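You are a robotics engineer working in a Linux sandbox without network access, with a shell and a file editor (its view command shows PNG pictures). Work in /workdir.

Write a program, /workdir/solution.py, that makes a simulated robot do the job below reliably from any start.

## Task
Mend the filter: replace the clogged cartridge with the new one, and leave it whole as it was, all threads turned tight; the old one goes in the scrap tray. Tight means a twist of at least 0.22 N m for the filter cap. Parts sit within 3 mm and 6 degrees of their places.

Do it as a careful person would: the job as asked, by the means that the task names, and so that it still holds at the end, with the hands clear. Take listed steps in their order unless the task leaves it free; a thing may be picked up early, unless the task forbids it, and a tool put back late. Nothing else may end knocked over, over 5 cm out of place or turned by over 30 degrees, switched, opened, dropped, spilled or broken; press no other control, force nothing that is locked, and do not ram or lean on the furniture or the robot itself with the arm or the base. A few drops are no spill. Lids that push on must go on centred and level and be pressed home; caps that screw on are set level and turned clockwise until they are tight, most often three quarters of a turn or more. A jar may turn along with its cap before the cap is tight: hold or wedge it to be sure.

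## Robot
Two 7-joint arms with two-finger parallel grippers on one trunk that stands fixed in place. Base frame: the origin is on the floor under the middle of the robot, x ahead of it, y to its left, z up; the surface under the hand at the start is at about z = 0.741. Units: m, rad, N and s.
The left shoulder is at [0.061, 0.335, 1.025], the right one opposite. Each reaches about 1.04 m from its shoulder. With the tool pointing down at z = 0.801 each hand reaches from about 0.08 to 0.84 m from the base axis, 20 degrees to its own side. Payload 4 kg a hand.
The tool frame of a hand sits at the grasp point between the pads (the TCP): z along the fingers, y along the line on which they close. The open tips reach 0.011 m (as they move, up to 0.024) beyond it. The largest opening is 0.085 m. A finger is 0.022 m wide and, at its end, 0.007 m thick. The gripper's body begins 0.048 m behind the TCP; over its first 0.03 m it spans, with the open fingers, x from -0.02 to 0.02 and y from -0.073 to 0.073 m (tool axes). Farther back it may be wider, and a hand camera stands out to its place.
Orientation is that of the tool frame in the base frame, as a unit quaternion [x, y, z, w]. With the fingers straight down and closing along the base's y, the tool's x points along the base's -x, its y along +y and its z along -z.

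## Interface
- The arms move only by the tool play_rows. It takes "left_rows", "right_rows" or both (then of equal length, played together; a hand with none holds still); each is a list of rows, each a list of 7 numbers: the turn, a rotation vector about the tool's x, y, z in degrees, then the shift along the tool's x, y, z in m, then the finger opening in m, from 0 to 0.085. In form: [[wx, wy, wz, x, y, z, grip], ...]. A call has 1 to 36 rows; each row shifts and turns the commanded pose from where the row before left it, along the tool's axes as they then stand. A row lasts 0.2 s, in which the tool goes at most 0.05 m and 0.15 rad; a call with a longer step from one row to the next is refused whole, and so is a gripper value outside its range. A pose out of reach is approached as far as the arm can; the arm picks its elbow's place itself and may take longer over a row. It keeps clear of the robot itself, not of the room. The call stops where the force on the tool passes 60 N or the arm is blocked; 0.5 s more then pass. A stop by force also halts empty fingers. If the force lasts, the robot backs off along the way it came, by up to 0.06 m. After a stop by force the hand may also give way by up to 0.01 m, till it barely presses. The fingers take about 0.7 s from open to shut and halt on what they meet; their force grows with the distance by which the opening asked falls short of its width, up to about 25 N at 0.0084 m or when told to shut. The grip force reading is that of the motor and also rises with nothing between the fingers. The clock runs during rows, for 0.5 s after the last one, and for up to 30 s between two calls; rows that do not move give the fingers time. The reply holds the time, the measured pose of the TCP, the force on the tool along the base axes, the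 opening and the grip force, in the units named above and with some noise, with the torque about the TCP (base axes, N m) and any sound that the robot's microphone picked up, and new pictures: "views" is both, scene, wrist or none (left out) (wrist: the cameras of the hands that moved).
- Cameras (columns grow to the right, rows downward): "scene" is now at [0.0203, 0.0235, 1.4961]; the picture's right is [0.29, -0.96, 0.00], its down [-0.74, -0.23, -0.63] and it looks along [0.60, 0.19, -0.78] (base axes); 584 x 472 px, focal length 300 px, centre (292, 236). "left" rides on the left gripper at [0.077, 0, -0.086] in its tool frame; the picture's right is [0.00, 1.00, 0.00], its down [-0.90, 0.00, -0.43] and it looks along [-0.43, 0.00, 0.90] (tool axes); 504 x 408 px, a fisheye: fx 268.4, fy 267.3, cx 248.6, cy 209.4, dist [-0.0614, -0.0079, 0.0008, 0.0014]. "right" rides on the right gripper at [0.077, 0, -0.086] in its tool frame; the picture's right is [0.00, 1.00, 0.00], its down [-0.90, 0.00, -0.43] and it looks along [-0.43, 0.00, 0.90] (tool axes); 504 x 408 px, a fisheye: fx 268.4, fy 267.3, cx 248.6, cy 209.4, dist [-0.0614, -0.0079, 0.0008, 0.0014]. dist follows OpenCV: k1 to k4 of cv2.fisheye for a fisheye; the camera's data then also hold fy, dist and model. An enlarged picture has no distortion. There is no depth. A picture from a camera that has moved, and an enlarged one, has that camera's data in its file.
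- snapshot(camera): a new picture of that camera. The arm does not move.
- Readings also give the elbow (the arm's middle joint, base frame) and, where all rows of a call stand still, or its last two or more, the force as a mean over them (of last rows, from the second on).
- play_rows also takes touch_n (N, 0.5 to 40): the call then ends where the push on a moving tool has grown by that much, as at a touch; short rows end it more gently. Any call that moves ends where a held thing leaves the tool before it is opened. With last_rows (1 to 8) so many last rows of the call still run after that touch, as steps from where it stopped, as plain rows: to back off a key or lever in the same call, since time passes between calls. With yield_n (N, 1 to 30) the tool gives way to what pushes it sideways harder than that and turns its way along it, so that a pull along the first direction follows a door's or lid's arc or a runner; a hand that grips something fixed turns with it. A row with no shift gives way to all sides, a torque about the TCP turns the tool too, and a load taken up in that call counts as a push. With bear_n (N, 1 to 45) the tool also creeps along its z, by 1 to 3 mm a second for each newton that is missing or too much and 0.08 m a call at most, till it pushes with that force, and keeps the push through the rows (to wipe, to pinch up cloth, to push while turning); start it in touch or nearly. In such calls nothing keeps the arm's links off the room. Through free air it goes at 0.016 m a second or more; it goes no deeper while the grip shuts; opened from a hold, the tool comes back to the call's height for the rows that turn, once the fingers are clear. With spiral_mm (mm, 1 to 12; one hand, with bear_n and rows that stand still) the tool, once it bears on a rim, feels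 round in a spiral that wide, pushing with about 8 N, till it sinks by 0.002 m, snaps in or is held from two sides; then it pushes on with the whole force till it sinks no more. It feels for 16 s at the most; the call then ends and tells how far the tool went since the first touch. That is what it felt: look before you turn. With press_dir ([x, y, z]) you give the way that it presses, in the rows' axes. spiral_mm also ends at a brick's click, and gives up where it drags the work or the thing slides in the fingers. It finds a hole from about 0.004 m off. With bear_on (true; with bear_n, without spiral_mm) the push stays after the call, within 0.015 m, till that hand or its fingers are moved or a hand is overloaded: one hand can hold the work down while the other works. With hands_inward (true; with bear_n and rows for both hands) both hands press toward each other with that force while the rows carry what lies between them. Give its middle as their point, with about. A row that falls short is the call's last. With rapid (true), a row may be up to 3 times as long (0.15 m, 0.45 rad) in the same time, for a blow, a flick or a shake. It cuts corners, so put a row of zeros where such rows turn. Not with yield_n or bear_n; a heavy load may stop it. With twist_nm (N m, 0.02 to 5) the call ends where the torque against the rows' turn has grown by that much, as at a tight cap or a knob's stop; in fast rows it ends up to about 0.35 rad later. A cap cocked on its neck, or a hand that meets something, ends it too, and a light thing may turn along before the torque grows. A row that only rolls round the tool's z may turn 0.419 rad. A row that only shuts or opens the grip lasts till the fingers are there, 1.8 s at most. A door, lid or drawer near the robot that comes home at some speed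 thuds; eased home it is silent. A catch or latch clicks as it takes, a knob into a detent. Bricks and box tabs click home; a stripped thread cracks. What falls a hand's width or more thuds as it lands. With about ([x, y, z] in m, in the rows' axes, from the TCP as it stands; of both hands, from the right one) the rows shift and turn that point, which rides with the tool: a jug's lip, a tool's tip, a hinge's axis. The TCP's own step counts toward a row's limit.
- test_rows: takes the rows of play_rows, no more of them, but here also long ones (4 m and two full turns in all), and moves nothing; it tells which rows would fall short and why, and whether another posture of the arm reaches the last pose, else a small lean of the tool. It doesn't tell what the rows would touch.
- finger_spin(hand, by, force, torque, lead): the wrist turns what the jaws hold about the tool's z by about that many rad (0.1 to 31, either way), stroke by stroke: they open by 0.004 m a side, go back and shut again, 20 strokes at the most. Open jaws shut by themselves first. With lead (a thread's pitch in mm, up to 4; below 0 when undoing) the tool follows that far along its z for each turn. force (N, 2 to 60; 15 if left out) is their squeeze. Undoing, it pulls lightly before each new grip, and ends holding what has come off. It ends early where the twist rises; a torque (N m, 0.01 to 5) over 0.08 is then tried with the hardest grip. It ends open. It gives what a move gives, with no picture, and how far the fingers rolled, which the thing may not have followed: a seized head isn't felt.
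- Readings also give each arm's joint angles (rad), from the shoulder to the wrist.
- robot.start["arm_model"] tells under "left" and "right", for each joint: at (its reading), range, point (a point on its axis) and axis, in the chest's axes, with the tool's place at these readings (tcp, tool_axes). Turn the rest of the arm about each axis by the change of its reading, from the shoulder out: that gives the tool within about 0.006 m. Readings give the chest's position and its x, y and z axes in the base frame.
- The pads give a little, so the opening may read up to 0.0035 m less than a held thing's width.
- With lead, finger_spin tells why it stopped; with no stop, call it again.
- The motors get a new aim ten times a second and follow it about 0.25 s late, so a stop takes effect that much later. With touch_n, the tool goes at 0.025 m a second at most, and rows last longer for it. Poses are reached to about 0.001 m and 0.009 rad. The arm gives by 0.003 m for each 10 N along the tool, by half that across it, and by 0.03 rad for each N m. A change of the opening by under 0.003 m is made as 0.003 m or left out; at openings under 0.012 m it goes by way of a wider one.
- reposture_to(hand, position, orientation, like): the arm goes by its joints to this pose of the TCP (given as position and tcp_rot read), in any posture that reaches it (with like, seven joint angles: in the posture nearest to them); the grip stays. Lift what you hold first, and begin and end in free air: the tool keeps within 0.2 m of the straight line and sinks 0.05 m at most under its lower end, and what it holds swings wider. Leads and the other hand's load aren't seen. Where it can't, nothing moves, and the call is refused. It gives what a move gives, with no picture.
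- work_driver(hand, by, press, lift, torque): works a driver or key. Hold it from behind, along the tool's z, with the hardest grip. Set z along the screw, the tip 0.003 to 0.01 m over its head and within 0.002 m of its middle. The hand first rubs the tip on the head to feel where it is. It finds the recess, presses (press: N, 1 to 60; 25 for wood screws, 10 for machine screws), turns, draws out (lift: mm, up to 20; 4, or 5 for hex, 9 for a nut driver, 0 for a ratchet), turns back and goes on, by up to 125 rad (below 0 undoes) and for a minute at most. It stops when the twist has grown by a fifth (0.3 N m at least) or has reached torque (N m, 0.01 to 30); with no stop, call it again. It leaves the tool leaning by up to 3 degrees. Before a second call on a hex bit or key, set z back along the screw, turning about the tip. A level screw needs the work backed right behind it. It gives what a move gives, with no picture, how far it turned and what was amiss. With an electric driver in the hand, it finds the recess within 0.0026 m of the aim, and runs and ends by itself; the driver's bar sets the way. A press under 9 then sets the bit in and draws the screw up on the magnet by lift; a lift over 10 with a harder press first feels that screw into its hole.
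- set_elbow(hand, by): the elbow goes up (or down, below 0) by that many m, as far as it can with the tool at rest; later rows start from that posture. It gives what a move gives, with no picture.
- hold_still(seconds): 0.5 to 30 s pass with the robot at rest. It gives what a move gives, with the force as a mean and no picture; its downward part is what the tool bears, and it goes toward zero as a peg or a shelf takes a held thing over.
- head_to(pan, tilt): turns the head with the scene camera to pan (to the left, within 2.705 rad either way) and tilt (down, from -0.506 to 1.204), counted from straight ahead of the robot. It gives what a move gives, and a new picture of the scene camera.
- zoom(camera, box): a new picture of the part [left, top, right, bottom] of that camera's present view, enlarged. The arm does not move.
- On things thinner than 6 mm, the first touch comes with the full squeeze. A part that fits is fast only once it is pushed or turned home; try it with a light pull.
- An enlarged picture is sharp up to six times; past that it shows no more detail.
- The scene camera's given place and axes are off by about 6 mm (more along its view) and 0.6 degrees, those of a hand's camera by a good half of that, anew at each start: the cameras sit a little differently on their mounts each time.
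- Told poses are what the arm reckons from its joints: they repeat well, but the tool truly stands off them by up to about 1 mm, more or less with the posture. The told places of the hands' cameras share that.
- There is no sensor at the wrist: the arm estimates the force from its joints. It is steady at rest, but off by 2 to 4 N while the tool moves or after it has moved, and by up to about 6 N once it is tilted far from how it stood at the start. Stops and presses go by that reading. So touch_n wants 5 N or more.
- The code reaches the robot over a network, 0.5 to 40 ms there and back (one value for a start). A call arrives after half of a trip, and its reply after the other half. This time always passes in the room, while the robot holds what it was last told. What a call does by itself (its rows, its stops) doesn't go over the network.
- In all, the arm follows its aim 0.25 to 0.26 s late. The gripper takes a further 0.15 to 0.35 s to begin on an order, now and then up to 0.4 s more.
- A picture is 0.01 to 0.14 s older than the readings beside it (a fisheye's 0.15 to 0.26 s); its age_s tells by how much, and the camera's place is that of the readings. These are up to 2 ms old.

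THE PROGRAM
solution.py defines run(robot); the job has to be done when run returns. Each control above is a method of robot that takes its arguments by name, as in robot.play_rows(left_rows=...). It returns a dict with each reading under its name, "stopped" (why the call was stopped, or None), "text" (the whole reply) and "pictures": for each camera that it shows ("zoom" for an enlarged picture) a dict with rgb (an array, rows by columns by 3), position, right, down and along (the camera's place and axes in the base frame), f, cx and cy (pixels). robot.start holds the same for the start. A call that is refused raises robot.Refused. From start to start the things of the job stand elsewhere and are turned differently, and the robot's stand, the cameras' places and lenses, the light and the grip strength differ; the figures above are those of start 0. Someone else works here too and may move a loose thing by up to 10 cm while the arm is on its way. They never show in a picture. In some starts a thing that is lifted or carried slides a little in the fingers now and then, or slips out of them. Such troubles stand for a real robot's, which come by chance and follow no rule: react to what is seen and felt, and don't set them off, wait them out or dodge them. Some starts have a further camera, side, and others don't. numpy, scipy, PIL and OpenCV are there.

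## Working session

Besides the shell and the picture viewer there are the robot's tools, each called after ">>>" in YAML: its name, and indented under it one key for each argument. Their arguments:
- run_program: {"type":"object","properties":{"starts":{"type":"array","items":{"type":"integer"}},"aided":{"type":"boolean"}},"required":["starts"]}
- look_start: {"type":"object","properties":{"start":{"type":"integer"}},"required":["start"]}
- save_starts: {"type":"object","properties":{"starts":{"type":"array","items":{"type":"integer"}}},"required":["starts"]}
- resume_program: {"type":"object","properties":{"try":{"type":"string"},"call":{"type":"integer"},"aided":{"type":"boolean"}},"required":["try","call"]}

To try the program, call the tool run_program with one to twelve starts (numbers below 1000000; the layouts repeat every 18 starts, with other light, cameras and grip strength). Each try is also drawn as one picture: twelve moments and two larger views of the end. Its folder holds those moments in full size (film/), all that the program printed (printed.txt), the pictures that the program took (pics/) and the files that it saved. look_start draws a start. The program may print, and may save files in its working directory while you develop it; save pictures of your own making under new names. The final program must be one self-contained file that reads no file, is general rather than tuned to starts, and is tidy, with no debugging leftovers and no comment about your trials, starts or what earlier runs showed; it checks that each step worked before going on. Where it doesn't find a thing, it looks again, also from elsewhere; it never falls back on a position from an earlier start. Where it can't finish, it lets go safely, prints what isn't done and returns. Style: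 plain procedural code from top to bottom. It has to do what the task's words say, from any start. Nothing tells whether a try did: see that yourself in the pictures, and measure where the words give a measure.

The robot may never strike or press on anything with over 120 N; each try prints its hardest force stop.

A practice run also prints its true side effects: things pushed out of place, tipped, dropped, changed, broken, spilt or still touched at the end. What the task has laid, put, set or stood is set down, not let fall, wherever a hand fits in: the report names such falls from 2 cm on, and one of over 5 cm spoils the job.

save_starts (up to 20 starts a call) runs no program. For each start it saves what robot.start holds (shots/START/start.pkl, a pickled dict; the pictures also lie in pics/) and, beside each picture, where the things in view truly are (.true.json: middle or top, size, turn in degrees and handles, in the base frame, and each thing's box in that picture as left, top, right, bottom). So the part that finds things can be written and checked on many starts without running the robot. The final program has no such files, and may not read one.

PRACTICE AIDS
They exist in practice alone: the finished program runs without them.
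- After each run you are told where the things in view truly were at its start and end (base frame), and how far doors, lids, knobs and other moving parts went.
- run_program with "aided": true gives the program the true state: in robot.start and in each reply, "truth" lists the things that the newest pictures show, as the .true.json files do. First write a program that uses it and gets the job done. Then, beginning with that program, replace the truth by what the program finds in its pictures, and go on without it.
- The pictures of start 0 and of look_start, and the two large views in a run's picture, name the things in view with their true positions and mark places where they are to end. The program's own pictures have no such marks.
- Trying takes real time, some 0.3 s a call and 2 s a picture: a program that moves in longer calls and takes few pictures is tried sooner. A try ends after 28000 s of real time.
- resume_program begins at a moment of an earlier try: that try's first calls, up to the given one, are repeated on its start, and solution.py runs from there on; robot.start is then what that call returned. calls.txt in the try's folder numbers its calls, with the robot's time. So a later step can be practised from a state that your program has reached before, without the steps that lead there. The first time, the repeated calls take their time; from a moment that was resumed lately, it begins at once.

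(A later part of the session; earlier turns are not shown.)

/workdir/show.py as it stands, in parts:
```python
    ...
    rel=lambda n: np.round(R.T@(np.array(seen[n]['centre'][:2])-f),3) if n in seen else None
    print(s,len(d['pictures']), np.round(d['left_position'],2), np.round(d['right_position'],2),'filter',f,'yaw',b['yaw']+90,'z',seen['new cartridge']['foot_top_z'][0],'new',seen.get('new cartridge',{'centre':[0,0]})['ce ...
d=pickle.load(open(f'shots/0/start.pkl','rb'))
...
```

```bash
cd /workdir; mkdir -p dev; cat > dev/base.py <<'E'
import numpy as np, cv2, pickle
from scipy.spatial.transform import Rotation as Rot
DOWN = np.array([[-1.,0,0],[0,1,0],[0,0,-1]])
S = {}
def note(r):
    S['r']=r; return r
def pose(h):
    r=S['r']; return np.array(r[h+'_position']), Rot.from_quat(r[h+'_tcp_rot']).as_matrix()
def down(yaw=0): return Rot.from_euler('z',yaw,degrees=True).as_matrix()@DOWN
def mkrows(p0,R0,p1,R1,g,step=0.04,turn=0.13):
    rv=Rot.from_matrix(R0.T@R1).as_rotvec()
    n=int(max(1,np.ceil(np.linalg.norm(p1-p0)/step),np.ceil(np.linalg.norm(rv)/turn)))
    rows=[];R=R0
    for i in range(n):
        rows.append([*np.degrees(rv/n),*(R.T@(p1-p0)/n),g]); R=R@Rot.from_rotvec(rv/n).as_matrix()
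    return [[float(x) for x in r] for r in rows]
def go(robot,h,p,R=None,g=None,step=0.04,**kw):
    p0,R0=pose(h)
    if R is None: R=S.get(h+'R',DOWN)
    S[h+'R']=R
    if g is None: g=S.get(h+'g',0.085)
    S[h+'g']=g
    rows=mkrows(p0,R0,np.array(p,float),R,g,step)
    while rows:
        r=note(robot.play_rows(**{h+'_rows':rows[:36]},**kw)); rows=rows[36:]
        if r['stopped']: break
    rep(h,'go '+str(np.round(p,4)))
    return r
def grip(robot,h,g,**kw):
    S[h+'g']=g
    r=note(robot.play_rows(**{h+'_rows':[[0,0,0,0,0,0,g]]},**kw)); rep(h,'grip %.3f'%g); return r
def rep(h,t=''):
    r=S['r']; print(t,'| t',r['time_s'],r[h+'_position'],r[h+'_tcp_rot'],'F',r[h+'_wrist_force'],'T',r[h+'_torque'],'w',r[h+'_grip_width'],r[h+'_gripper_force'],r['stopped'],r.get('sound'))
def truth(r):
    return {t['name']:t for t in r['truth'] if 'centre' in t} if isinstance(r['truth'],list) else {t['name']:t for t in r['truth']['things'] if 'centre' in t}
def project(c,P):
    P=np.atleast_2d(P)-c['position']; x,y,z=P@c['right'],P@c['down'],P@c['along']
    if c.get('model')=='fisheye':
        r=np.hypot(x,y); th=np.arctan2(r,z); k=c['dist']; d=th*(1+k[0]*th**2+k[1]*th**4+k[2]*th**6+k[3]*th**8)/np.maximum(r,1e-9)
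    else: d=1/z
    return np.stack([c['cx']+c['f']*x*d,c['cy']+c.get('fy',c['f'])*y*d],-1)
def zoomat(robot,name,c,P,half):
    u,v=project(c,P)[0]; H,W=c['rgb'].shape[:2]
    return robot.zoom(camera=name,box=[int(max(0,u-half)),int(max(0,v-half)),int(min(W,u+half)),int(min(H,v+half))])
E
cat > dev/e1.py <<'E'
def run(robot):
    note(robot.start)
    print(robot.start['truth'])
    T=truth(robot.start)
    cap=np.array(T['filter cap']['centre']); new=np.array(T['new cartridge']['centre'])
    sc=robot.start['pictures']['scene']
    go(robot,'right',[0.40,-0.30,1.1])
    go(robot,'left',[0.35,0.42,1.1])
    r=robot.zoom(camera='scene',box=[260,115,425,250]); print(r['text']); print({k:(v if k!='rgb' else v.shape) for k,v in r['pictures']['zoom'].items()})
    zoomat(robot,'scene',sc,cap-[0,0,0.06],45)
    zoomat(robot,'scene',sc,new,30)
    R=Rot.from_euler('y',-35,degrees=True).as_matrix()@DOWN
    r=go(robot,'left',cap+[-0.12,0,0.0],R,views='wrist'); print(r['text'])
    r=zoomat(robot,'left',r['pictures']['left'],cap-[0,0,0.06],130); print({k:(v if k!='rgb' else v.shape) for k,v in r['pictures']['zoom'].items()})
    go(robot,'left',cap+[-0.12,0,0.15],R)
    r=go(robot,'left',cap+[0.03,0,0.13],R,views='wrist')
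    robot.zoom(camera='left',box=[100,30,400,280])
    r=go(robot,'left',cap+[0,0,0.1],DOWN,views='wrist')
    r=go(robot,'left',cap+[0,0,0.05],DOWN,views='wrist')
    zoomat(robot,'left',r['pictures']['left'],cap-[0,0,0.02],110)
E
cat dev/base.py dev/e1.py > solution.py
```

```text
(no output)
```

>>> run_program:
  starts: [0]
  aided: true

```text
start 0: the program ran to its end; ended at 15 s after 13 calls; force stops 0; side effects: none; picture: runs/002_start0/film.png
truly, at the start (base frame, m): new cartridge middle [0.57, 0.248, 0.788], turned -20.0 degrees; filter bowl middle [0.544, 0.115, 0.832], turned -89.0 degrees; filter cap middle [0.544, 0.115, 0.881], turned -89.0 degrees; clogged cartridge middle [0.544, 0.115, 0.828], turned -89.0 degrees; scrap tray top [0.536, -0.043, 0.754], turned -89.0 degrees; scrap tray middle [0.536, -0.043, 0.765], turned -89.0 degrees; filter body middle [0.544, 0.115, 0.817], turned -89.0 degrees; filter work board middle [0.604, 0.116, 0.745], turned -89.0 degrees
truly, at the end (base frame, m): new cartridge middle [0.57, 0.248, 0.788], turned -20.0 degrees; filter bowl middle [0.544, 0.115, 0.832], turned -89.0 degrees; filter cap middle [0.544, 0.115, 0.881], turned -89.0 degrees; clogged cartridge middle [0.544, 0.115, 0.828], turned -89.0 degrees; scrap tray top [0.536, -0.043, 0.754], turned -89.0 degrees; filter body middle [0.544, 0.115, 0.817], turned -89.0 degrees; filter work board middle [0.604, 0.116, 0.745], turned -89.0 degrees; scrap tray middle [0.536, -0.043, 0.765], turned -89.0 degrees; filter leaflet middle [0.773, 0.118, 0.882], turned -89.0 degrees; green coupling middle [0.599, 0.433, 0.758], turned -124.0 degrees; orange coupling middle [0.693, 0.434, 0.758], turned -119.0 degrees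; blue coupling middle [0.645, 0.494, 0.758], turned -91.0 degrees
': [0.44, 0.54, 0.009], 'yaw': -89.0, 'tilt': 0, 'foot_top_z': [0.741, 0.75]}]
go [ 0.4 -0.3  1.1] | t 2.3 [0.4002, -0.2995, 1.1002] [-0.001, 1.0, 0.0, 0.001] F [0.4, 0.5, -1.3] T [-0.07, 0.03, -0.09] w 0.0852 0.0 None None
go [0.35 0.42 1.1 ] | t 5.5 [0.3497, 0.4203, 1.1003] [0.001, 1.0, -0.002, 0.001] F [-0.2, 0.0, -1.6] T [0.04, 0.12, 0.14] w 0.0852 0.1 None None
3.50 times; it has an f, cx and cy of its own
{'position': array([0.0203, 0.0235, 1.4961]), 'right': array([ 0.295 , -0.9555,  0.    ]), 'down': array([-0.7423, -0.2292, -0.6297]), 'along': array([ 0.6017,  0.1857, -0.7769]), 'f': 1049.6, 'cx': 115.4, 'cy': 423.1, 'age_s': 0.127, 'rgb': (472, 584, 3)}
go [0.424 0.115 0.881] | t 8.6 [0.4237, 0.1167, 0.8786] [0.0, 0.954, 0.004, 0.299] F [0.1, 0.2, 0.1] T [-0.24, 0.13, -0.05] w 0.0852 0.1 None None
time_s: 8.6
left_position: [0.4237, 0.1167, 0.8786]
left_tcp_rot: [0.0, 0.954, 0.004, 0.299]
left_wrist_force: [0.1, 0.2, 0.1]
left_torque: [-0.24, 0.13, -0.05]
left_grip_width: 0.0852
left_gripper_force: 0.1
left_joint angles: [-1.679, -0.508, -2.232, 2.314, -0.127, 0.019, 2.552]
left_elbow: [0.0669, 0.1208, 1.39]
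right_position: [0.4001, -0.2996, 1.1002]
right_tcp_rot: [-0.001, 1.0, 0.0, 0.001]
right_wrist_force: [0.2, 0.5, -1.5]
right_torque: [-0.16, 0.07, -0.11]
right_grip_width: 0.0852
right_gripper_force: 0.1
right_joint angles: [-0.079, 0.075, -0.18, 1.609, 0.012, 1.457, 3.042]
right_elbow: [0.0901, -0.3379, 1.444]
left joints allow a turn about the tool's z of: [3.665, -4.014]
chest position: [0.0001, 0.0001, 1.0247]
chest axes: [[1.0, 0.0, 0.0], [0.0, 1.0, 0.0], [0.0, 0.0, 1.0]]
head pan, tilt: [0.3, 0.89]
{'position': array([0.3114, 0.1164, 0.9053]), 'right': array([-0.0022,  1.    ,  0.0098]), 'down': array([ 0.4949, -0.0074,  0.8689]), 'along': array([ 0.8689,  0.0068, -0.4949]), 'f': 368.2, 'cx': 261.0, 'cy': 149.3, 'age_s': 0.188, 'rgb': (504, 504, 3)}
go [0.424 0.115 1.031] | t 10.2 [0.4245, 0.1149, 1.0317] [0.0, 0.954, -0.003, 0.3] F [-2.4, -0.2, -0.7] T [-0.02, -0.36, -0.09] w 0.0852 0.1 None None
go [0.574 0.115 1.011] | t 12.0 [0.5741, 0.1152, 1.0111] [0.0, 0.953, 0.002, 0.303] F [-1.6, -0.1, -1.6] T [-0.11, -0.28, -0.11] w 0.0852 0.0 None None
go [0.544 0.115 0.981] | t 13.7 [0.5442, 0.1148, 0.9814] [0.003, 1.0, -0.002, 0.0] F [4.0, -0.3, 2.0] T [0.11, 0.55, 0.06] w 0.0852 0.1 None None
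go [0.544 0.115 0.931] | t 14.7 [0.5439, 0.1151, 0.9311] [-0.002, 1.0, 0.002, -0.002] F [0.8, -0.1, -0.8] T [0.08, 0.1, 0.12] w 0.0852 0.2 None None
```

```bash
cd /workdir; ls runs/002_start0 runs/002_start0/*/; cat runs/002_start0/calls.txt
```

```text
runs/002_start0:
calls.txt
film
film.png
pics
printed.txt
solution.py

runs/002_start0/film/:
00_0s.png
01_0s.png
02_6s.png
03_6s.png
04_6s.png
05_6s.png
06_12s.png
07_12s.png
08_12s.png
09_12s.png
10_15s.png
11_15s.png

runs/002_start0/pics/:
000_left.json
000_left.png
000_right.json
000_right.png
000_scene.json
000_scene.png
004_zoom.json
004_zoom.png
005_zoom.json
005_zoom.png
006_zoom.json
006_zoom.png
007_left.json
007_left.png
008_zoom.json
008_zoom.png
010_left.json
010_left.png
012_zoom.json
012_zoom.png
013_left.json
013_left.png
014_left.json
014_left.png
015_zoom.json
015_zoom.png
1 2.3 s play_rows
2 5.5 s play_rows
3 5.6 s zoom
4 5.6 s zoom
5 5.7 s zoom
6 8.6 s play_rows
7 8.7 s zoom
8 10.2 s play_rows
9 12.0 s play_rows
10 12.0 s zoom
11 13.7 s play_rows
12 14.7 s play_rows
13 14.7 s zoom
```

View /workdir/runs/002_start0/film.png

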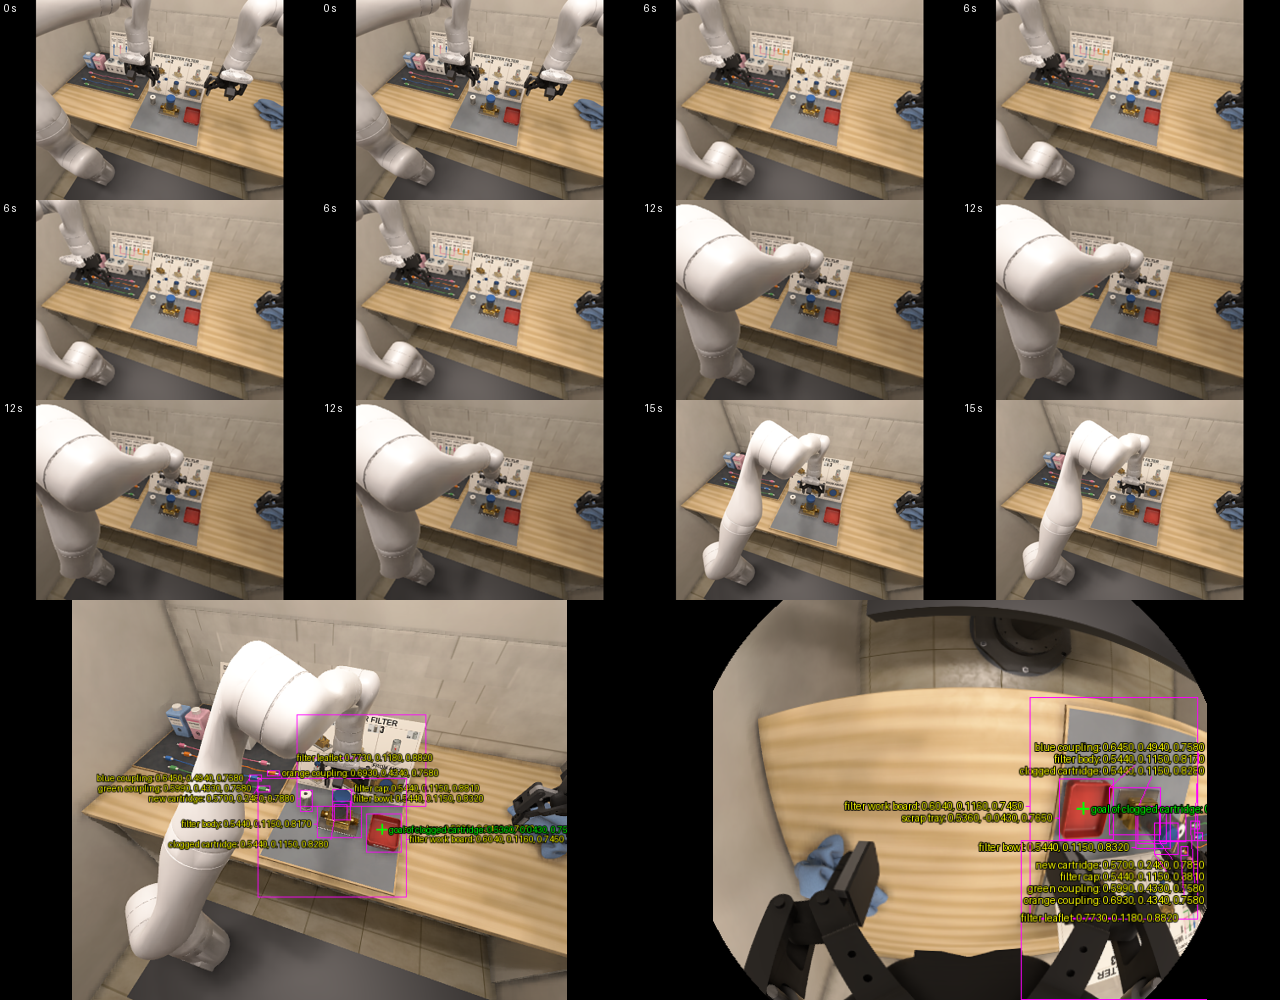

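```bash
cd /workdir; cat > mont.py <<'E'
import sys
from PIL import Image, ImageDraw
out=sys.argv[1]; cols=int(sys.argv[2]); fs=sys.argv[3:]
ims=[Image.open(f).convert('RGB') for f in fs]
w=max(i.width for i in ims); h=max(i.height for i in ims)
W=Image.new('RGB',(w*cols,h*((len(ims)+cols-1)//cols)))
for i,m in enumerate(ims):
    ImageDraw.Draw(m).text((3,3),'/'.join(fs[i].split('/')[-3:]).replace('pics/',''),fill=(255,255,0)); W.paste(m,((i%cols)*w,(i//cols)*h))
if W.width>1800: W=W.resize((1800,W.height*1800//W.width),Image.LANCZOS)
W.save(out)
E
cd runs/002_start0/pics; python3 /workdir/mont.py /workdir/pics/a.png 3 004_zoom.png 005_zoom.png 006_zoom.png 008_zoom.png 012_zoom.png 015_zoom.png
```

```text
(no output)
```

View /workdir/pics/a.png

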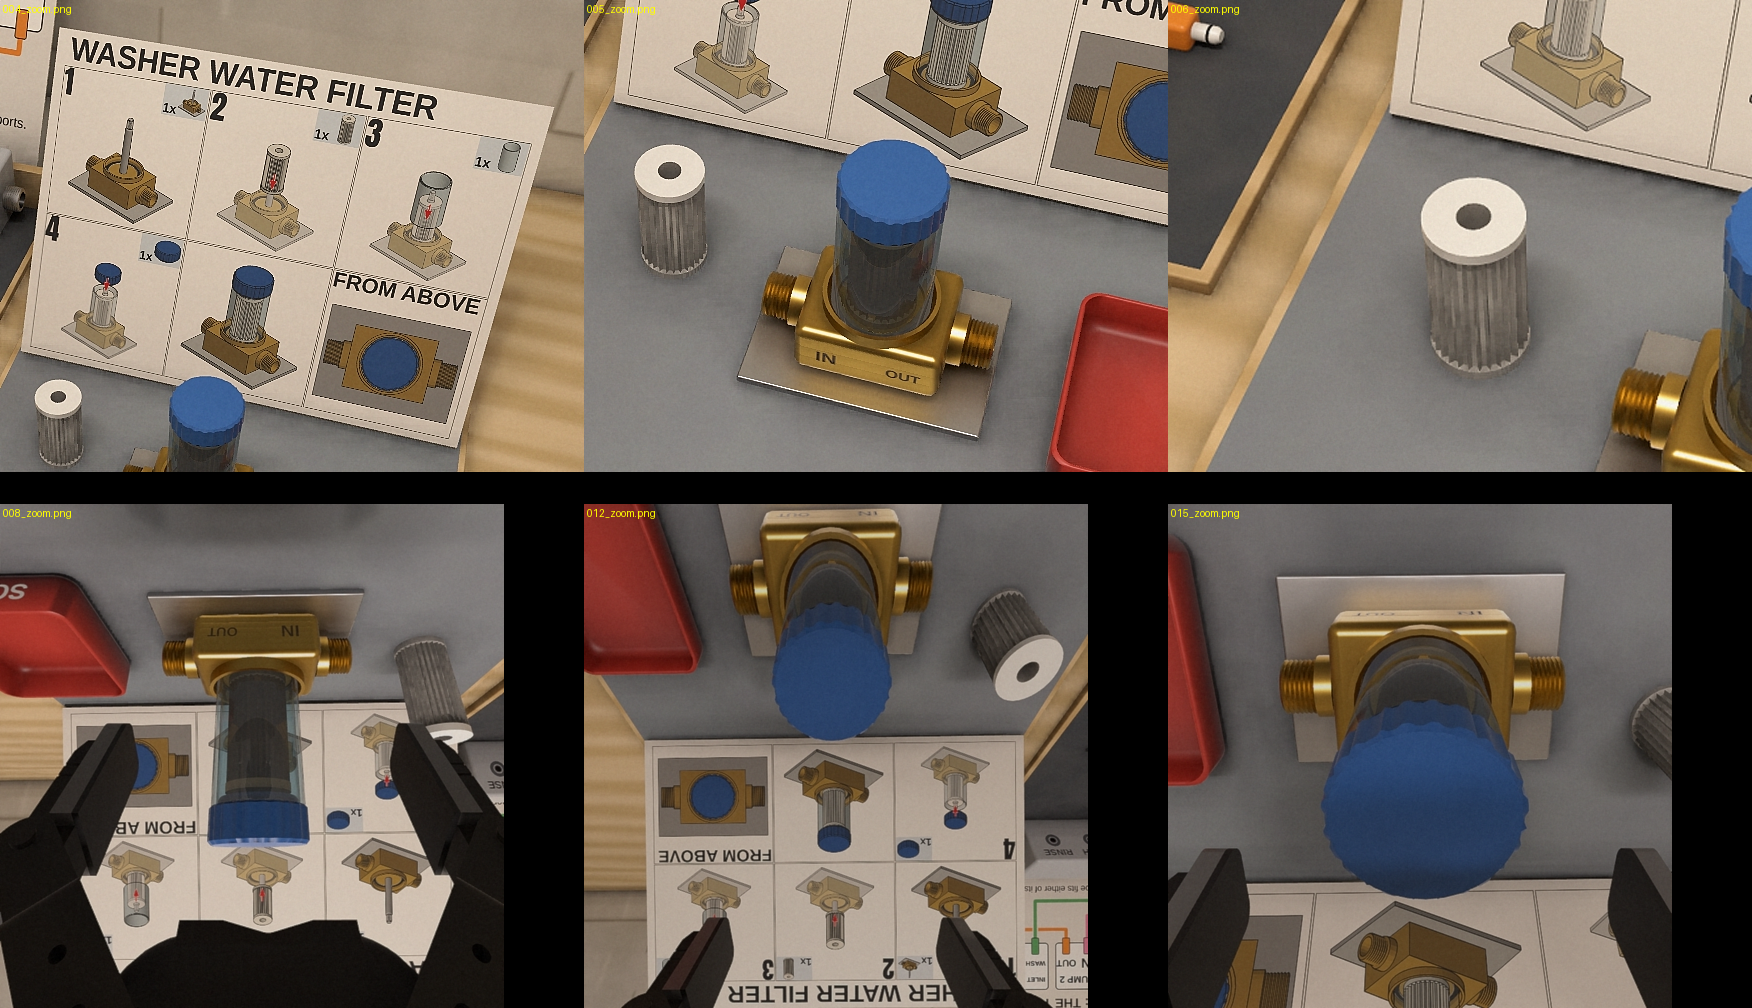

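```bash
cd /workdir; cat > dev/e2.py <<'E'
def run(robot):
    note(robot.start)
    T=truth(robot.start)
    cap=np.array(T['filter cap']['centre']); new=np.array(T['new cartridge']['centre'])
    sc=robot.start['pictures']['scene']
    h='left'
    Rs=Rot.from_euler('z',50,degrees=True).as_matrix()@Rot.from_euler('y',-50,degrees=True).as_matrix()@DOWN
    go(robot,'right',[0.40,-0.20,1.05],Rs)
    go(robot,'right',cap+[-0.10,-0.12,0.02],Rs)
    go(robot,h,cap+[0,0,0.06])
    go(robot,h,cap+[0,0,0.008],step=0.02)
    r=grip(robot,h,0.0,views='wrist'); print(r['text'])
    for i in range(7):
        r=note(robot.play_rows(left_rows=[[0,0,-15,0,0,0,0]]*3,views='wrist')); rep(h,'turn'); print(truth(r).get('filter cap'))
    print(r['text'])
    r=note(robot.finger_spin(hand=h,by=-20,force=25,lead=-1.5,torque=1.0)); print(r['text'])
    r=robot.snapshot(camera='right'); print(truth(r).get('filter cap'))
    zoomat(robot,'right',r['pictures']['right'],cap,50)
E
cat dev/base.py dev/e2.py > solution.py
```

```text
(no output)
```

>>> run_program:
  starts: [0]
  aided: true

```text
start 0: the program ran to its end; ended at 92 s after 15 calls; force stops 0; side effects: none; picture: runs/003_start0/film.png
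truly, at the start (base frame, m): new cartridge middle [0.57, 0.248, 0.788], turned -20.0 degrees; filter bowl middle [0.544, 0.115, 0.832], turned -89.0 degrees; filter cap middle [0.544, 0.115, 0.881], turned -89.0 degrees; clogged cartridge middle [0.544, 0.115, 0.828], turned -89.0 degrees; scrap tray top [0.536, -0.043, 0.754], turned -89.0 degrees; scrap tray middle [0.536, -0.043, 0.765], turned -89.0 degrees; filter body middle [0.544, 0.115, 0.817], turned -89.0 degrees; filter work board middle [0.604, 0.116, 0.745], turned -89.0 degrees
truly, at the end (base frame, m): new cartridge middle [0.57, 0.248, 0.788], turned -20.0 degrees; filter bowl middle [0.544, 0.121, 0.832], turned -114.0 degrees; filter cap middle [0.544, 0.121, 0.886], turned -77.0 degrees; clogged cartridge middle [0.544, 0.12, 0.828], turned -101.0 degrees; scrap tray top [0.536, -0.043, 0.754], turned -89.0 degrees; filter body middle [0.544, 0.121, 0.817], turned -101.0 degrees; filter work board middle [0.604, 0.116, 0.745], turned -89.0 degrees; scrap tray middle [0.536, -0.043, 0.765], turned -89.0 degrees; filter leaflet middle [0.773, 0.118, 0.882], turned -89.0 degrees; green coupling middle [0.599, 0.433, 0.758], turned -124.0 degrees; orange coupling middle [0.693, 0.434, 0.758], turned -119.0 degrees; blue coupling middle [0.645, 0.494, 0.758], turned -91.0 degrees; pink coupling middle [0.739, 0.495, 0.758], turned -91.0 degrees
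.544, 0.115, 0.882], 'size': [0.058, 0.058, 0.026], 'yaw': 136.0, 'tilt': 0, 'foot_top_z': [0.87, 0.895]}
turn | t 19.2 [0.544, 0.1153, 0.8905] [0.706, 0.708, -0.001, -0.001] F [1.2, -1.4, 2.1] T [0.0, 0.39, -0.08] w 0.058 24.8 None None
{'name': 'filter cap', 'centre': [0.544, 0.115, 0.882], 'size': [0.058, 0.058, 0.026], 'yaw': -179.0, 'tilt': 0, 'foot_top_z': [0.87, 0.895]}
turn | t 20.6 [0.5437, 0.1152, 0.8907] [0.38, 0.925, -0.001, 0.0] F [-0.2, 0.3, 2.4] T [-0.11, 0.31, 0.02] w 0.058 25.0 None None
{'name': 'filter cap', 'centre': [0.544, 0.115, 0.883], 'size': [0.058, 0.058, 0.026], 'yaw': -134.0, 'tilt': 0, 'foot_top_z': [0.87, 0.895]}
time_s: 20.6
left_position: [0.5437, 0.1152, 0.8907]
left_tcp_rot: [0.38, 0.925, -0.001, 0.0]
left_wrist_force: [-0.2, 0.3, 2.4]
left_torque: [-0.11, 0.31, 0.02]
left_grip_width: 0.058
left_gripper_force: 25.0
left_joint angles: [1.073, 1.244, 1.712, 1.468, -1.257, 1.738, -1.918]
left_elbow: [0.262, -0.016, 1.154]
right_position: [0.4429, -0.0048, 0.8991]
right_tcp_rot: [-0.383, 0.823, 0.18, 0.379]
right_wrist_force: [3.4, 0.1, -1.8]
right_torque: [-0.08, 0.35, 0.33]
right_grip_width: 0.0852
right_gripper_force: 0.2
right_joint angles: [-0.304, 1.162, -1.503, 2.375, 2.262, 1.03, 1.573]
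right_elbow: [0.4231, -0.455, 1.198]
left joints allow a turn about the tool's z of: [6.283, -1.047]
chest position: [0.0001, 0.0001, 1.0247]
chest axes: [[1.0, 0.0, 0.0001], [0.0, 1.0, 0.0], [-0.0001, 0.0, 1.0]]
head pan, tilt: [0.3, 0.89]
time_s: 91.8
left_position: [0.5438, 0.121, 0.8849]
left_tcp_rot: [0.036, 0.999, 0.006, 0.004]
left_wrist_force: [1.2, 0.5, 2.0]
left_mean force: [1.23, 0.58, 1.95]
left_torque: [-0.13, 0.11, 0.01]
left_grip_width: 0.0721
left_gripper_force: 0.0
left_joint angles: [1.0, 0.892, 1.138, 1.485, -0.815, 1.285, -2.85]
left_elbow: [0.2461, 0.056, 1.284]
right_position: [0.4429, -0.0048, 0.8991]
right_tcp_rot: [-0.383, 0.823, 0.18, 0.379]
right_wrist_force: [2.9, -0.2, -0.4]
right_mean force: [3.01, -0.31, -0.41]
right_torque: [-0.12, 0.48, 0.33]
right_grip_width: 0.0852
right_gripper_force: 0.1
right_joint angles: [-0.304, 1.161, -1.501, 2.375, 2.262, 1.028, 1.571]
right_elbow: [0.4231, -0.455, 1.198]
chest position: [0.0001, 0.0001, 1.0247]
chest axes: [[1.0, 0.0, 0.0], [0.0, 1.0, 0.0], [0.0, 0.0, 1.0]]
head pan, tilt: [0.3, 0.89]
fingers rolled: -13.265
strokes: 5
{'name': 'filter cap', 'centre': [0.544, 0.121, 0.886], 'size': [0.058, 0.058, 0.026], 'yaw': -77.0, 'tilt': 0, 'foot_top_z': [0.873, 0.899]}
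```

```bash
cd /workdir; d=$(ls -d runs/* | tail -1); grep -v '^right_\|^chest\|^head' $d/printed.txt; ls $d/pics
```

```text
go [ 0.4  -0.2   1.05] | t 4.8 [0.3995, -0.2002, 1.0504] [-0.383, 0.82, 0.179, 0.386] F [2.3, 1.8, -0.4] T [-0.35, 0.41, 0.19] w 0.0852 0.0 None None
go [ 0.444 -0.005  0.901] | t 6.8 [0.4433, -0.0048, 0.8991] [-0.383, 0.821, 0.178, 0.383] F [3.1, 0.1, -1.7] T [0.04, 0.32, 0.34] w 0.0852 0.1 None None
go [0.544 0.115 0.941] | t 8.9 [0.5442, 0.1147, 0.9409] [0.001, 1.0, 0.001, -0.001] F [1.6, -0.3, -0.9] T [-0.24, 0.4, 0.07] w 0.0852 0.1 None None
go [0.544 0.115 0.889] | t 10.0 [0.5442, 0.1156, 0.8895] [0.0, 1.0, 0.0, -0.001] F [0.8, -2.0, 0.6] T [0.23, 0.18, 0.05] w 0.0852 0.0 None None
grip 0.000 | t 11.8 [0.5435, 0.1149, 0.8893] [0.001, 1.0, -0.001, 0.0] F [1.7, -3.6, -1.3] T [0.17, 0.19, 0.08] w 0.058 25.1 None None
time_s: 11.8
left_position: [0.5435, 0.1149, 0.8893]
left_tcp_rot: [0.001, 1.0, -0.001, 0.0]
left_wrist_force: [1.7, -3.6, -1.3]
left_mean force: [1.06, -2.91, -0.66]
left_torque: [0.17, 0.19, 0.08]
left_grip_width: 0.058
left_gripper_force: 25.1
left_joint angles: [0.293, 0.674, -0.208, 1.433, 0.148, 1.049, 2.613]
left_elbow: [0.3119, 0.26, 1.354]
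left joints allow a turn about the tool's z of: [1.047, -6.283]
turn | t 13.0 [0.5436, 0.1146, 0.8895] [-0.384, 0.923, -0.002, -0.002] F [1.0, -2.7, 0.5] T [-0.12, 0.59, 0.05] w 0.058 24.7 None None
{'name': 'filter cap', 'centre': [0.544, 0.115, 0.882], 'size': [0.058, 0.058, 0.026], 'yaw': -44.0, 'tilt': 0, 'foot_top_z': [0.869, 0.894]}
turn | t 14.2 [0.5439, 0.1145, 0.8897] [0.708, -0.706, 0.002, 0.002] F [0.6, -2.5, -0.1] T [-0.22, 0.1, 0.02] w 0.058 24.6 None None
{'name': 'filter cap', 'centre': [0.544, 0.115, 0.882], 'size': [0.058, 0.058, 0.026], 'yaw': 1.0, 'tilt': 0, 'foot_top_z': [0.869, 0.894]}
turn | t 15.4 [0.5444, 0.1146, 0.8899] [0.924, -0.383, 0.004, 0.002] F [3.3, -3.4, 0.8] T [0.16, 0.36, -0.07] w 0.058 25.0 None None
{'name': 'filter cap', 'centre': [0.544, 0.115, 0.882], 'size': [0.058, 0.058, 0.026], 'yaw': 46.0, 'tilt': 0, 'foot_top_z': [0.869, 0.895]}
turn | t 16.7 [0.5445, 0.1148, 0.8901] [1.0, 0.001, 0.003, 0.0] F [1.0, -2.5, 1.5] T [0.29, -0.01, -0.08] w 0.058 24.7 None None
{'name': 'filter cap', 'centre': [0.544, 0.115, 0.882], 'size': [0.058, 0.058, 0.026], 'yaw': 91.0, 'tilt': 0, 'foot_top_z': [0.869, 0.895]}
turn | t 17.9 [0.5444, 0.1151, 0.8903] [0.924, 0.383, 0.001, 0.0] F [3.3, -3.5, 2.7] T [0.3, 0.63, 0.04] w 0.058 24.2 None None
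{'name': 'filter cap', 'centre': [0.544, 0.115, 0.882], 'size': [0.058, 0.058, 0.026], 'yaw': 136.0, 'tilt': 0, 'foot_top_z': [0.87, 0.895]}
turn | t 19.2 [0.544, 0.1153, 0.8905] [0.706, 0.708, -0.001, -0.001] F [1.2, -1.4, 2.1] T [0.0, 0.39, -0.08] w 0.058 24.8 None None
{'name': 'filter cap', 'centre': [0.544, 0.115, 0.882], 'size': [0.058, 0.058, 0.026], 'yaw': -179.0, 'tilt': 0, 'foot_top_z': [0.87, 0.895]}
turn | t 20.6 [0.5437, 0.1152, 0.8907] [0.38, 0.925, -0.001, 0.0] F [-0.2, 0.3, 2.4] T [-0.11, 0.31, 0.02] w 0.058 25.0 None None
{'name': 'filter cap', 'centre': [0.544, 0.115, 0.883], 'size': [0.058, 0.058, 0.026], 'yaw': -134.0, 'tilt': 0, 'foot_top_z': [0.87, 0.895]}
time_s: 20.6
left_position: [0.5437, 0.1152, 0.8907]
left_tcp_rot: [0.38, 0.925, -0.001, 0.0]
left_wrist_force: [-0.2, 0.3, 2.4]
left_torque: [-0.11, 0.31, 0.02]
left_grip_width: 0.058
left_gripper_force: 25.0
left_joint angles: [1.073, 1.244, 1.712, 1.468, -1.257, 1.738, -1.918]
left_elbow: [0.262, -0.016, 1.154]
left joints allow a turn about the tool's z of: [6.283, -1.047]
time_s: 91.8
left_position: [0.5438, 0.121, 0.8849]
left_tcp_rot: [0.036, 0.999, 0.006, 0.004]
left_wrist_force: [1.2, 0.5, 2.0]
left_mean force: [1.23, 0.58, 1.95]
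left_torque: [-0.13, 0.11, 0.01]
left_grip_width: 0.0721
left_gripper_force: 0.0
left_joint angles: [1.0, 0.892, 1.138, 1.485, -0.815, 1.285, -2.85]
left_elbow: [0.2461, 0.056, 1.284]
fingers rolled: -13.265
strokes: 5
{'name': 'filter cap', 'centre': [0.544, 0.121, 0.886], 'size': [0.058, 0.058, 0.026], 'yaw': -77.0, 'tilt': 0, 'foot_top_z': [0.873, 0.899]}
000_left.json
000_left.png
000_right.json
000_right.png
000_scene.json
000_scene.png
006_left.json
006_left.png
008_left.json
008_left.png
009_left.json
009_left.png
010_left.json
010_left.png
011_left.json
011_left.png
012_left.json
012_left.png
014_left.json
014_left.png
015_left.json
015_left.png
018_right.json
018_right.png
019_zoom.json
019_zoom.png
```

```bash
cd /workdir; cd runs/003_start0/pics; python3 /workdir/mont.py /workdir/pics/a.png 3 006_left.png 010_left.png 018_right.png 019_zoom.png ../film/0[68]*
```

```text
(no output)
```

View /workdir/pics/a.png

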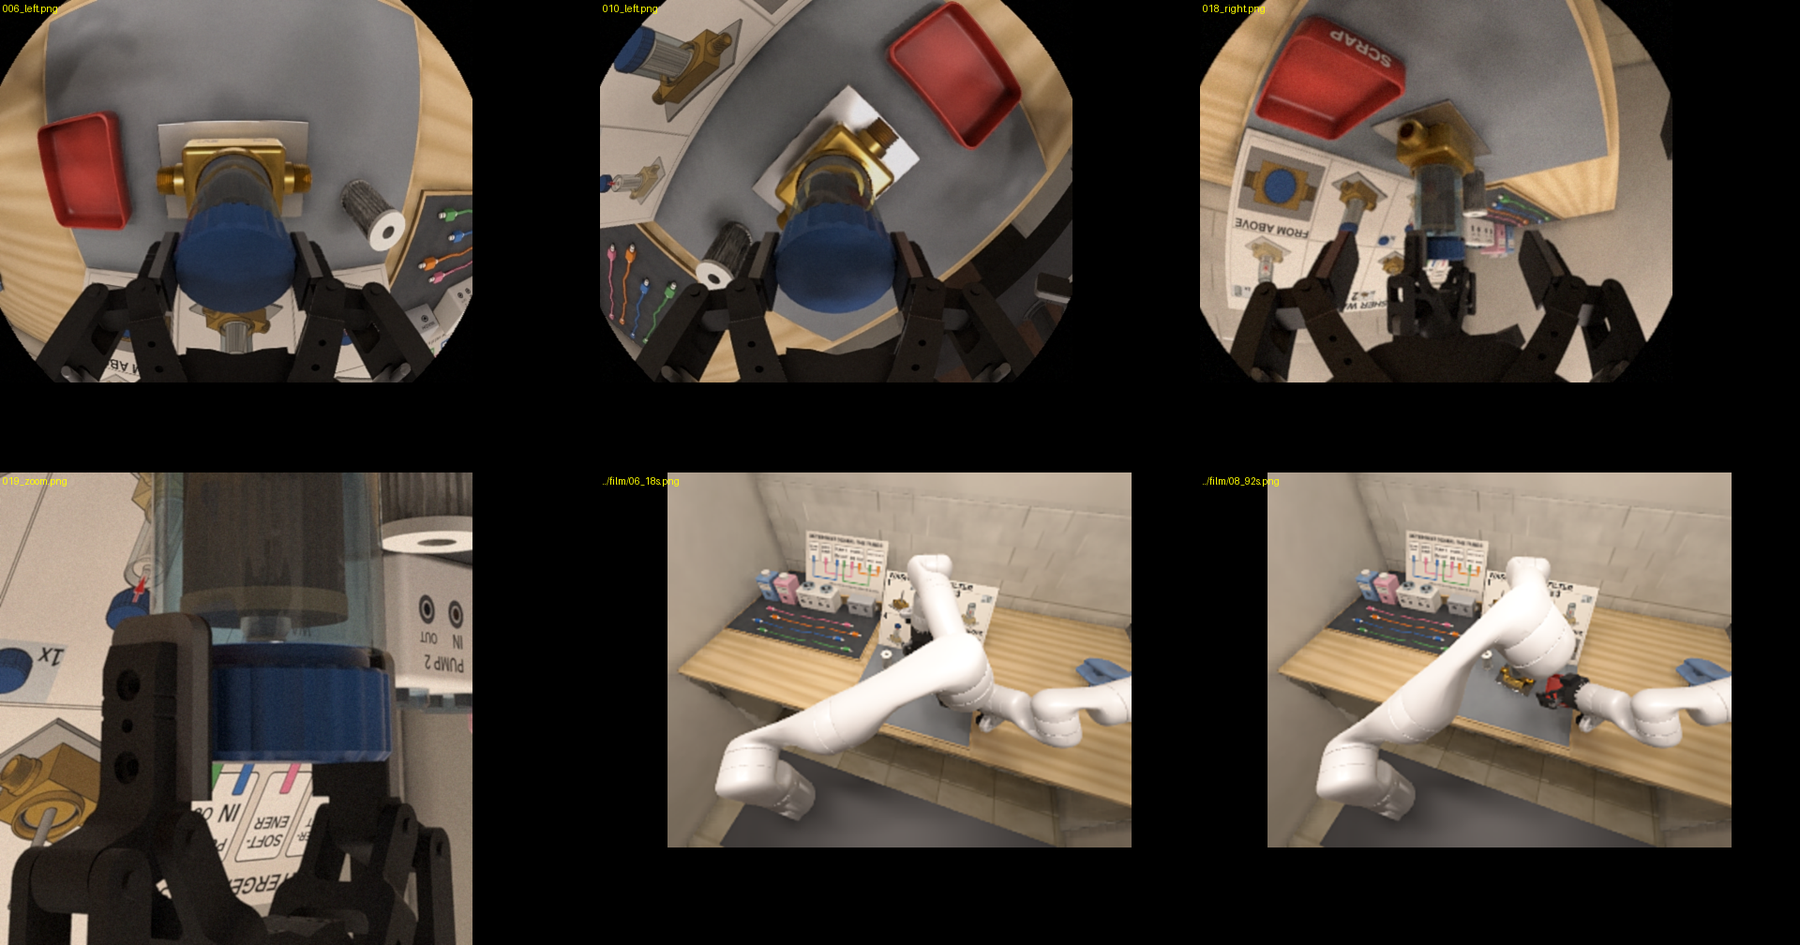

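```bash
cd /workdir; cat >> dev/base.py <<'E'
def tr(r,names=('filter cap','filter body','filter bowl')):
    T=truth(r)
    print('    ',*[f"{n}: {T[n]['centre']} {T[n]['yaw']} t{T[n]['tilt']} {T[n]['foot_top_z']};" for n in names if n in T])
E
cat > dev/e3.py <<'E'
def run(robot):
    note(robot.start)
    T=truth(robot.start)
    cap=np.array(T['filter cap']['centre']); new=np.array(T['new cartridge']['centre'])
    h='left'
    Rs=Rot.from_euler('z',80,degrees=True).as_matrix()@Rot.from_euler('y',-55,degrees=True).as_matrix()@DOWN
    go(robot,'right',[0.45,-0.20,1.05],Rs)
    go(robot,'right',cap+[-0.03,-0.16,0.02],Rs)
    go(robot,h,cap+[0,0,0.07],down(60))
    go(robot,h,cap+[0,0,0.016],step=0.02,g=0.075)
    for k in range(16):
        r=grip(robot,h,0.0)
        if k==0:
            r=robot.snapshot(camera='right'); rc=r['pictures']['right']; zoomat(robot,'right',rc,cap,40)
            for j in range(8):
                r=note(robot.play_rows(left_rows=[[0,0,-1.5,0,0,0,0]]+[[0]*7]*3)); rep(h,'crack')
            r=note(robot.play_rows(left_rows=[[0,0,-21,0,0,-0.0015*21/360,0]]*8))
        else:
            r=note(robot.play_rows(left_rows=[[0,0,-22.5,0,0,-0.0015/16,0]]*8))
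        rep(h,'turn'); print(r['left_joint angles'],r['left_elbow'])
        z0=r['left_position'][2]
        r=note(robot.play_rows(left_rows=[[0,0,0,0,0,-0.003,0]]+[[0]*7]*2)); rep(h,'pull'); print(r['left_mean force'])
        tr(zoomat(robot,'right',rc,cap-[0,0,0.05],90))
        if r['left_position'][2]-z0>0.0024 and k>4: break
        r=note(robot.play_rows(left_rows=[[0,0,0,0,0,0.003,0],[0,0,0,0,0,0,0.072]]+[[0,0,22.5,0,0,0,0.072]]*8)); rep(h,'back'); print(r['left_joint angles'],r['left_elbow'])
    r=note(robot.play_rows(left_rows=[[0,0,0,0,0,-0.005,0]]*5)); rep(h,'lift')
    tr(zoomat(robot,'right',rc,cap,40))
E
cat dev/base.py dev/e3.py > solution.py; cat > last.sh <<'E'
d=$(ls -d /workdir/runs/* | tail -1); cat $d/printed.txt; ls $d/pics | grep png | tr '\n' ' '; echo $d; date
E
```

```text
(no output)
```

>>> run_program:
  starts: [0]
  aided: true

```text
start 0: the program ran to its end; ended at 96 s after 55 calls; force stops 0; side effects: filter cap is still touched; picture: runs/004_start0/film.png
truly, at the start (base frame, m): new cartridge middle [0.57, 0.248, 0.788], turned -20.0 degrees; filter bowl middle [0.544, 0.115, 0.832], turned -89.0 degrees; filter cap middle [0.544, 0.115, 0.881], turned -89.0 degrees; clogged cartridge middle [0.544, 0.115, 0.828], turned -89.0 degrees; scrap tray top [0.536, -0.043, 0.754], turned -89.0 degrees; scrap tray middle [0.536, -0.043, 0.765], turned -89.0 degrees; filter body middle [0.544, 0.115, 0.817], turned -89.0 degrees; filter work board middle [0.604, 0.116, 0.745], turned -89.0 degrees
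truly, at the end (base frame, m): new cartridge middle [0.57, 0.248, 0.788], turned -20.0 degrees; filter bowl middle [0.544, 0.115, 0.832], turned -89.0 degrees; filter cap middle [0.544, 0.115, 0.915], turned -89.0 degrees; clogged cartridge middle [0.544, 0.115, 0.828], turned -89.0 degrees; scrap tray top [0.536, -0.043, 0.754], turned -89.0 degrees; filter body middle [0.544, 0.115, 0.817], turned -89.0 degrees; filter work board middle [0.604, 0.116, 0.745], turned -89.0 degrees; scrap tray middle [0.536, -0.043, 0.765], turned -89.0 degrees; filter leaflet middle [0.773, 0.118, 0.882], turned -89.0 degrees; green coupling middle [0.599, 0.433, 0.758], turned -124.0 degrees; orange coupling middle [0.693, 0.434, 0.758], turned -119.0 degrees; blue coupling middle [0.645, 0.494, 0.758], turned -91.0 degrees
8 24.8 None None
[1.054, 0.983, 1.353, 1.452, -0.958, 1.454, -0.747] [0.244, 0.0282, 1.253]
pull | t 74.2 [0.5441, 0.1148, 0.9027] [0.867, 0.498, 0.001, 0.002] F [3.9, -4.6, -4.2] T [-0.23, -0.02, 0.15] w 0.058 24.3 None None
[3.96, -4.61, -4.2]
     filter cap: [0.544, 0.115, 0.886] -89.0 t0 [0.873, 0.899]; filter body: [0.544, 0.115, 0.817] -89.0 t0 [0.75, 0.885]; filter bowl: [0.544, 0.115, 0.832] -89.0 t0 [0.79, 0.874];
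back | t 77.9 [0.5443, 0.1167, 0.9022] [-0.496, 0.868, 0.001, -0.002] F [0.9, 1.6, 0.1] T [-0.19, 0.11, 0.06] w 0.0721 0.1 None None
[-0.093, 0.874, -1.009, 1.395, 0.744, 1.279, 1.14] [0.3772, 0.3679, 1.2992]
grip 0.000 | t 79.8 [0.5446, 0.116, 0.9027] [-0.498, 0.867, 0.001, -0.001] F [4.4, -0.9, 0.7] T [0.11, 0.33, 0.08] w 0.058 24.5 None None
turn | t 82.5 [0.5434, 0.1137, 0.9035] [0.867, 0.499, -0.001, 0.003] F [1.3, -2.2, 2.4] T [-0.17, 0.32, 0.01] w 0.058 24.0 None None
[1.054, 0.983, 1.356, 1.454, -0.963, 1.459, -0.745] [0.2431, 0.0279, 1.2529]
pull | t 83.6 [0.5434, 0.1137, 0.9035] [0.867, 0.499, 0.0, 0.002] F [2.2, -2.8, -3.3] T [-0.2, 0.26, 0.01] w 0.058 24.5 None None
[2.16, -2.8, -3.03]
     filter cap: [0.544, 0.115, 0.887] 92.0 t0 [0.874, 0.899]; filter body: [0.544, 0.115, 0.817] -89.0 t0 [0.75, 0.885]; filter bowl: [0.544, 0.115, 0.832] -89.0 t0 [0.79, 0.874];
back | t 88.0 [0.5436, 0.1151, 0.9029] [-0.498, 0.867, 0.001, 0.0] F [-0.4, 0.0, 0.4] T [-0.04, -0.11, -0.01] w 0.0721 0.0 None None
[-0.091, 0.874, -1.012, 1.395, 0.745, 1.279, 1.131] [0.377, 0.3673, 1.299]
grip 0.000 | t 89.6 [0.5439, 0.1149, 0.9033] [-0.498, 0.867, 0.0, 0.0] F [1.2, -0.6, 0.4] T [0.05, 0.11, -0.07] w 0.058 24.8 None None
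turn | t 92.3 [0.5438, 0.1143, 0.9048] [0.868, 0.497, 0.0, 0.0] F [2.1, 0.8, -1.3] T [0.23, 0.43, 0.05] w 0.058 24.6 None None
[1.054, 0.984, 1.36, 1.445, -0.96, 1.466, -0.747] [0.2441, 0.0271, 1.2519]
pull | t 93.4 [0.5434, 0.1146, 0.9073] [0.868, 0.497, 0.0, 0.0] F [0.3, 1.5, -2.7] T [-0.24, 0.11, 0.03] w 0.058 24.9 None None
[0.57, 1.28, -2.4]
     filter cap: [0.544, 0.115, 0.89] -89.0 t0 [0.877, 0.903]; filter body: [0.544, 0.115, 0.817] -89.0 t0 [0.75, 0.885]; filter bowl: [0.544, 0.115, 0.832] -89.0 t0 [0.79, 0.874];
lift | t 95.8 [0.5437, 0.1151, 0.9321] [0.868, 0.497, 0.0, 0.0] F [1.1, -0.5, -1.6] T [0.04, 0.23, -0.06] w 0.058 25.1 None None
     filter cap: [0.544, 0.115, 0.915] -89.0 t0 [0.902, 0.928]; filter body: [0.544, 0.115, 0.817] -89.0 t0 [0.75, 0.885]; filter bowl: [0.544, 0.115, 0.832] -89.0 t0 [0.79, 0.874];
```

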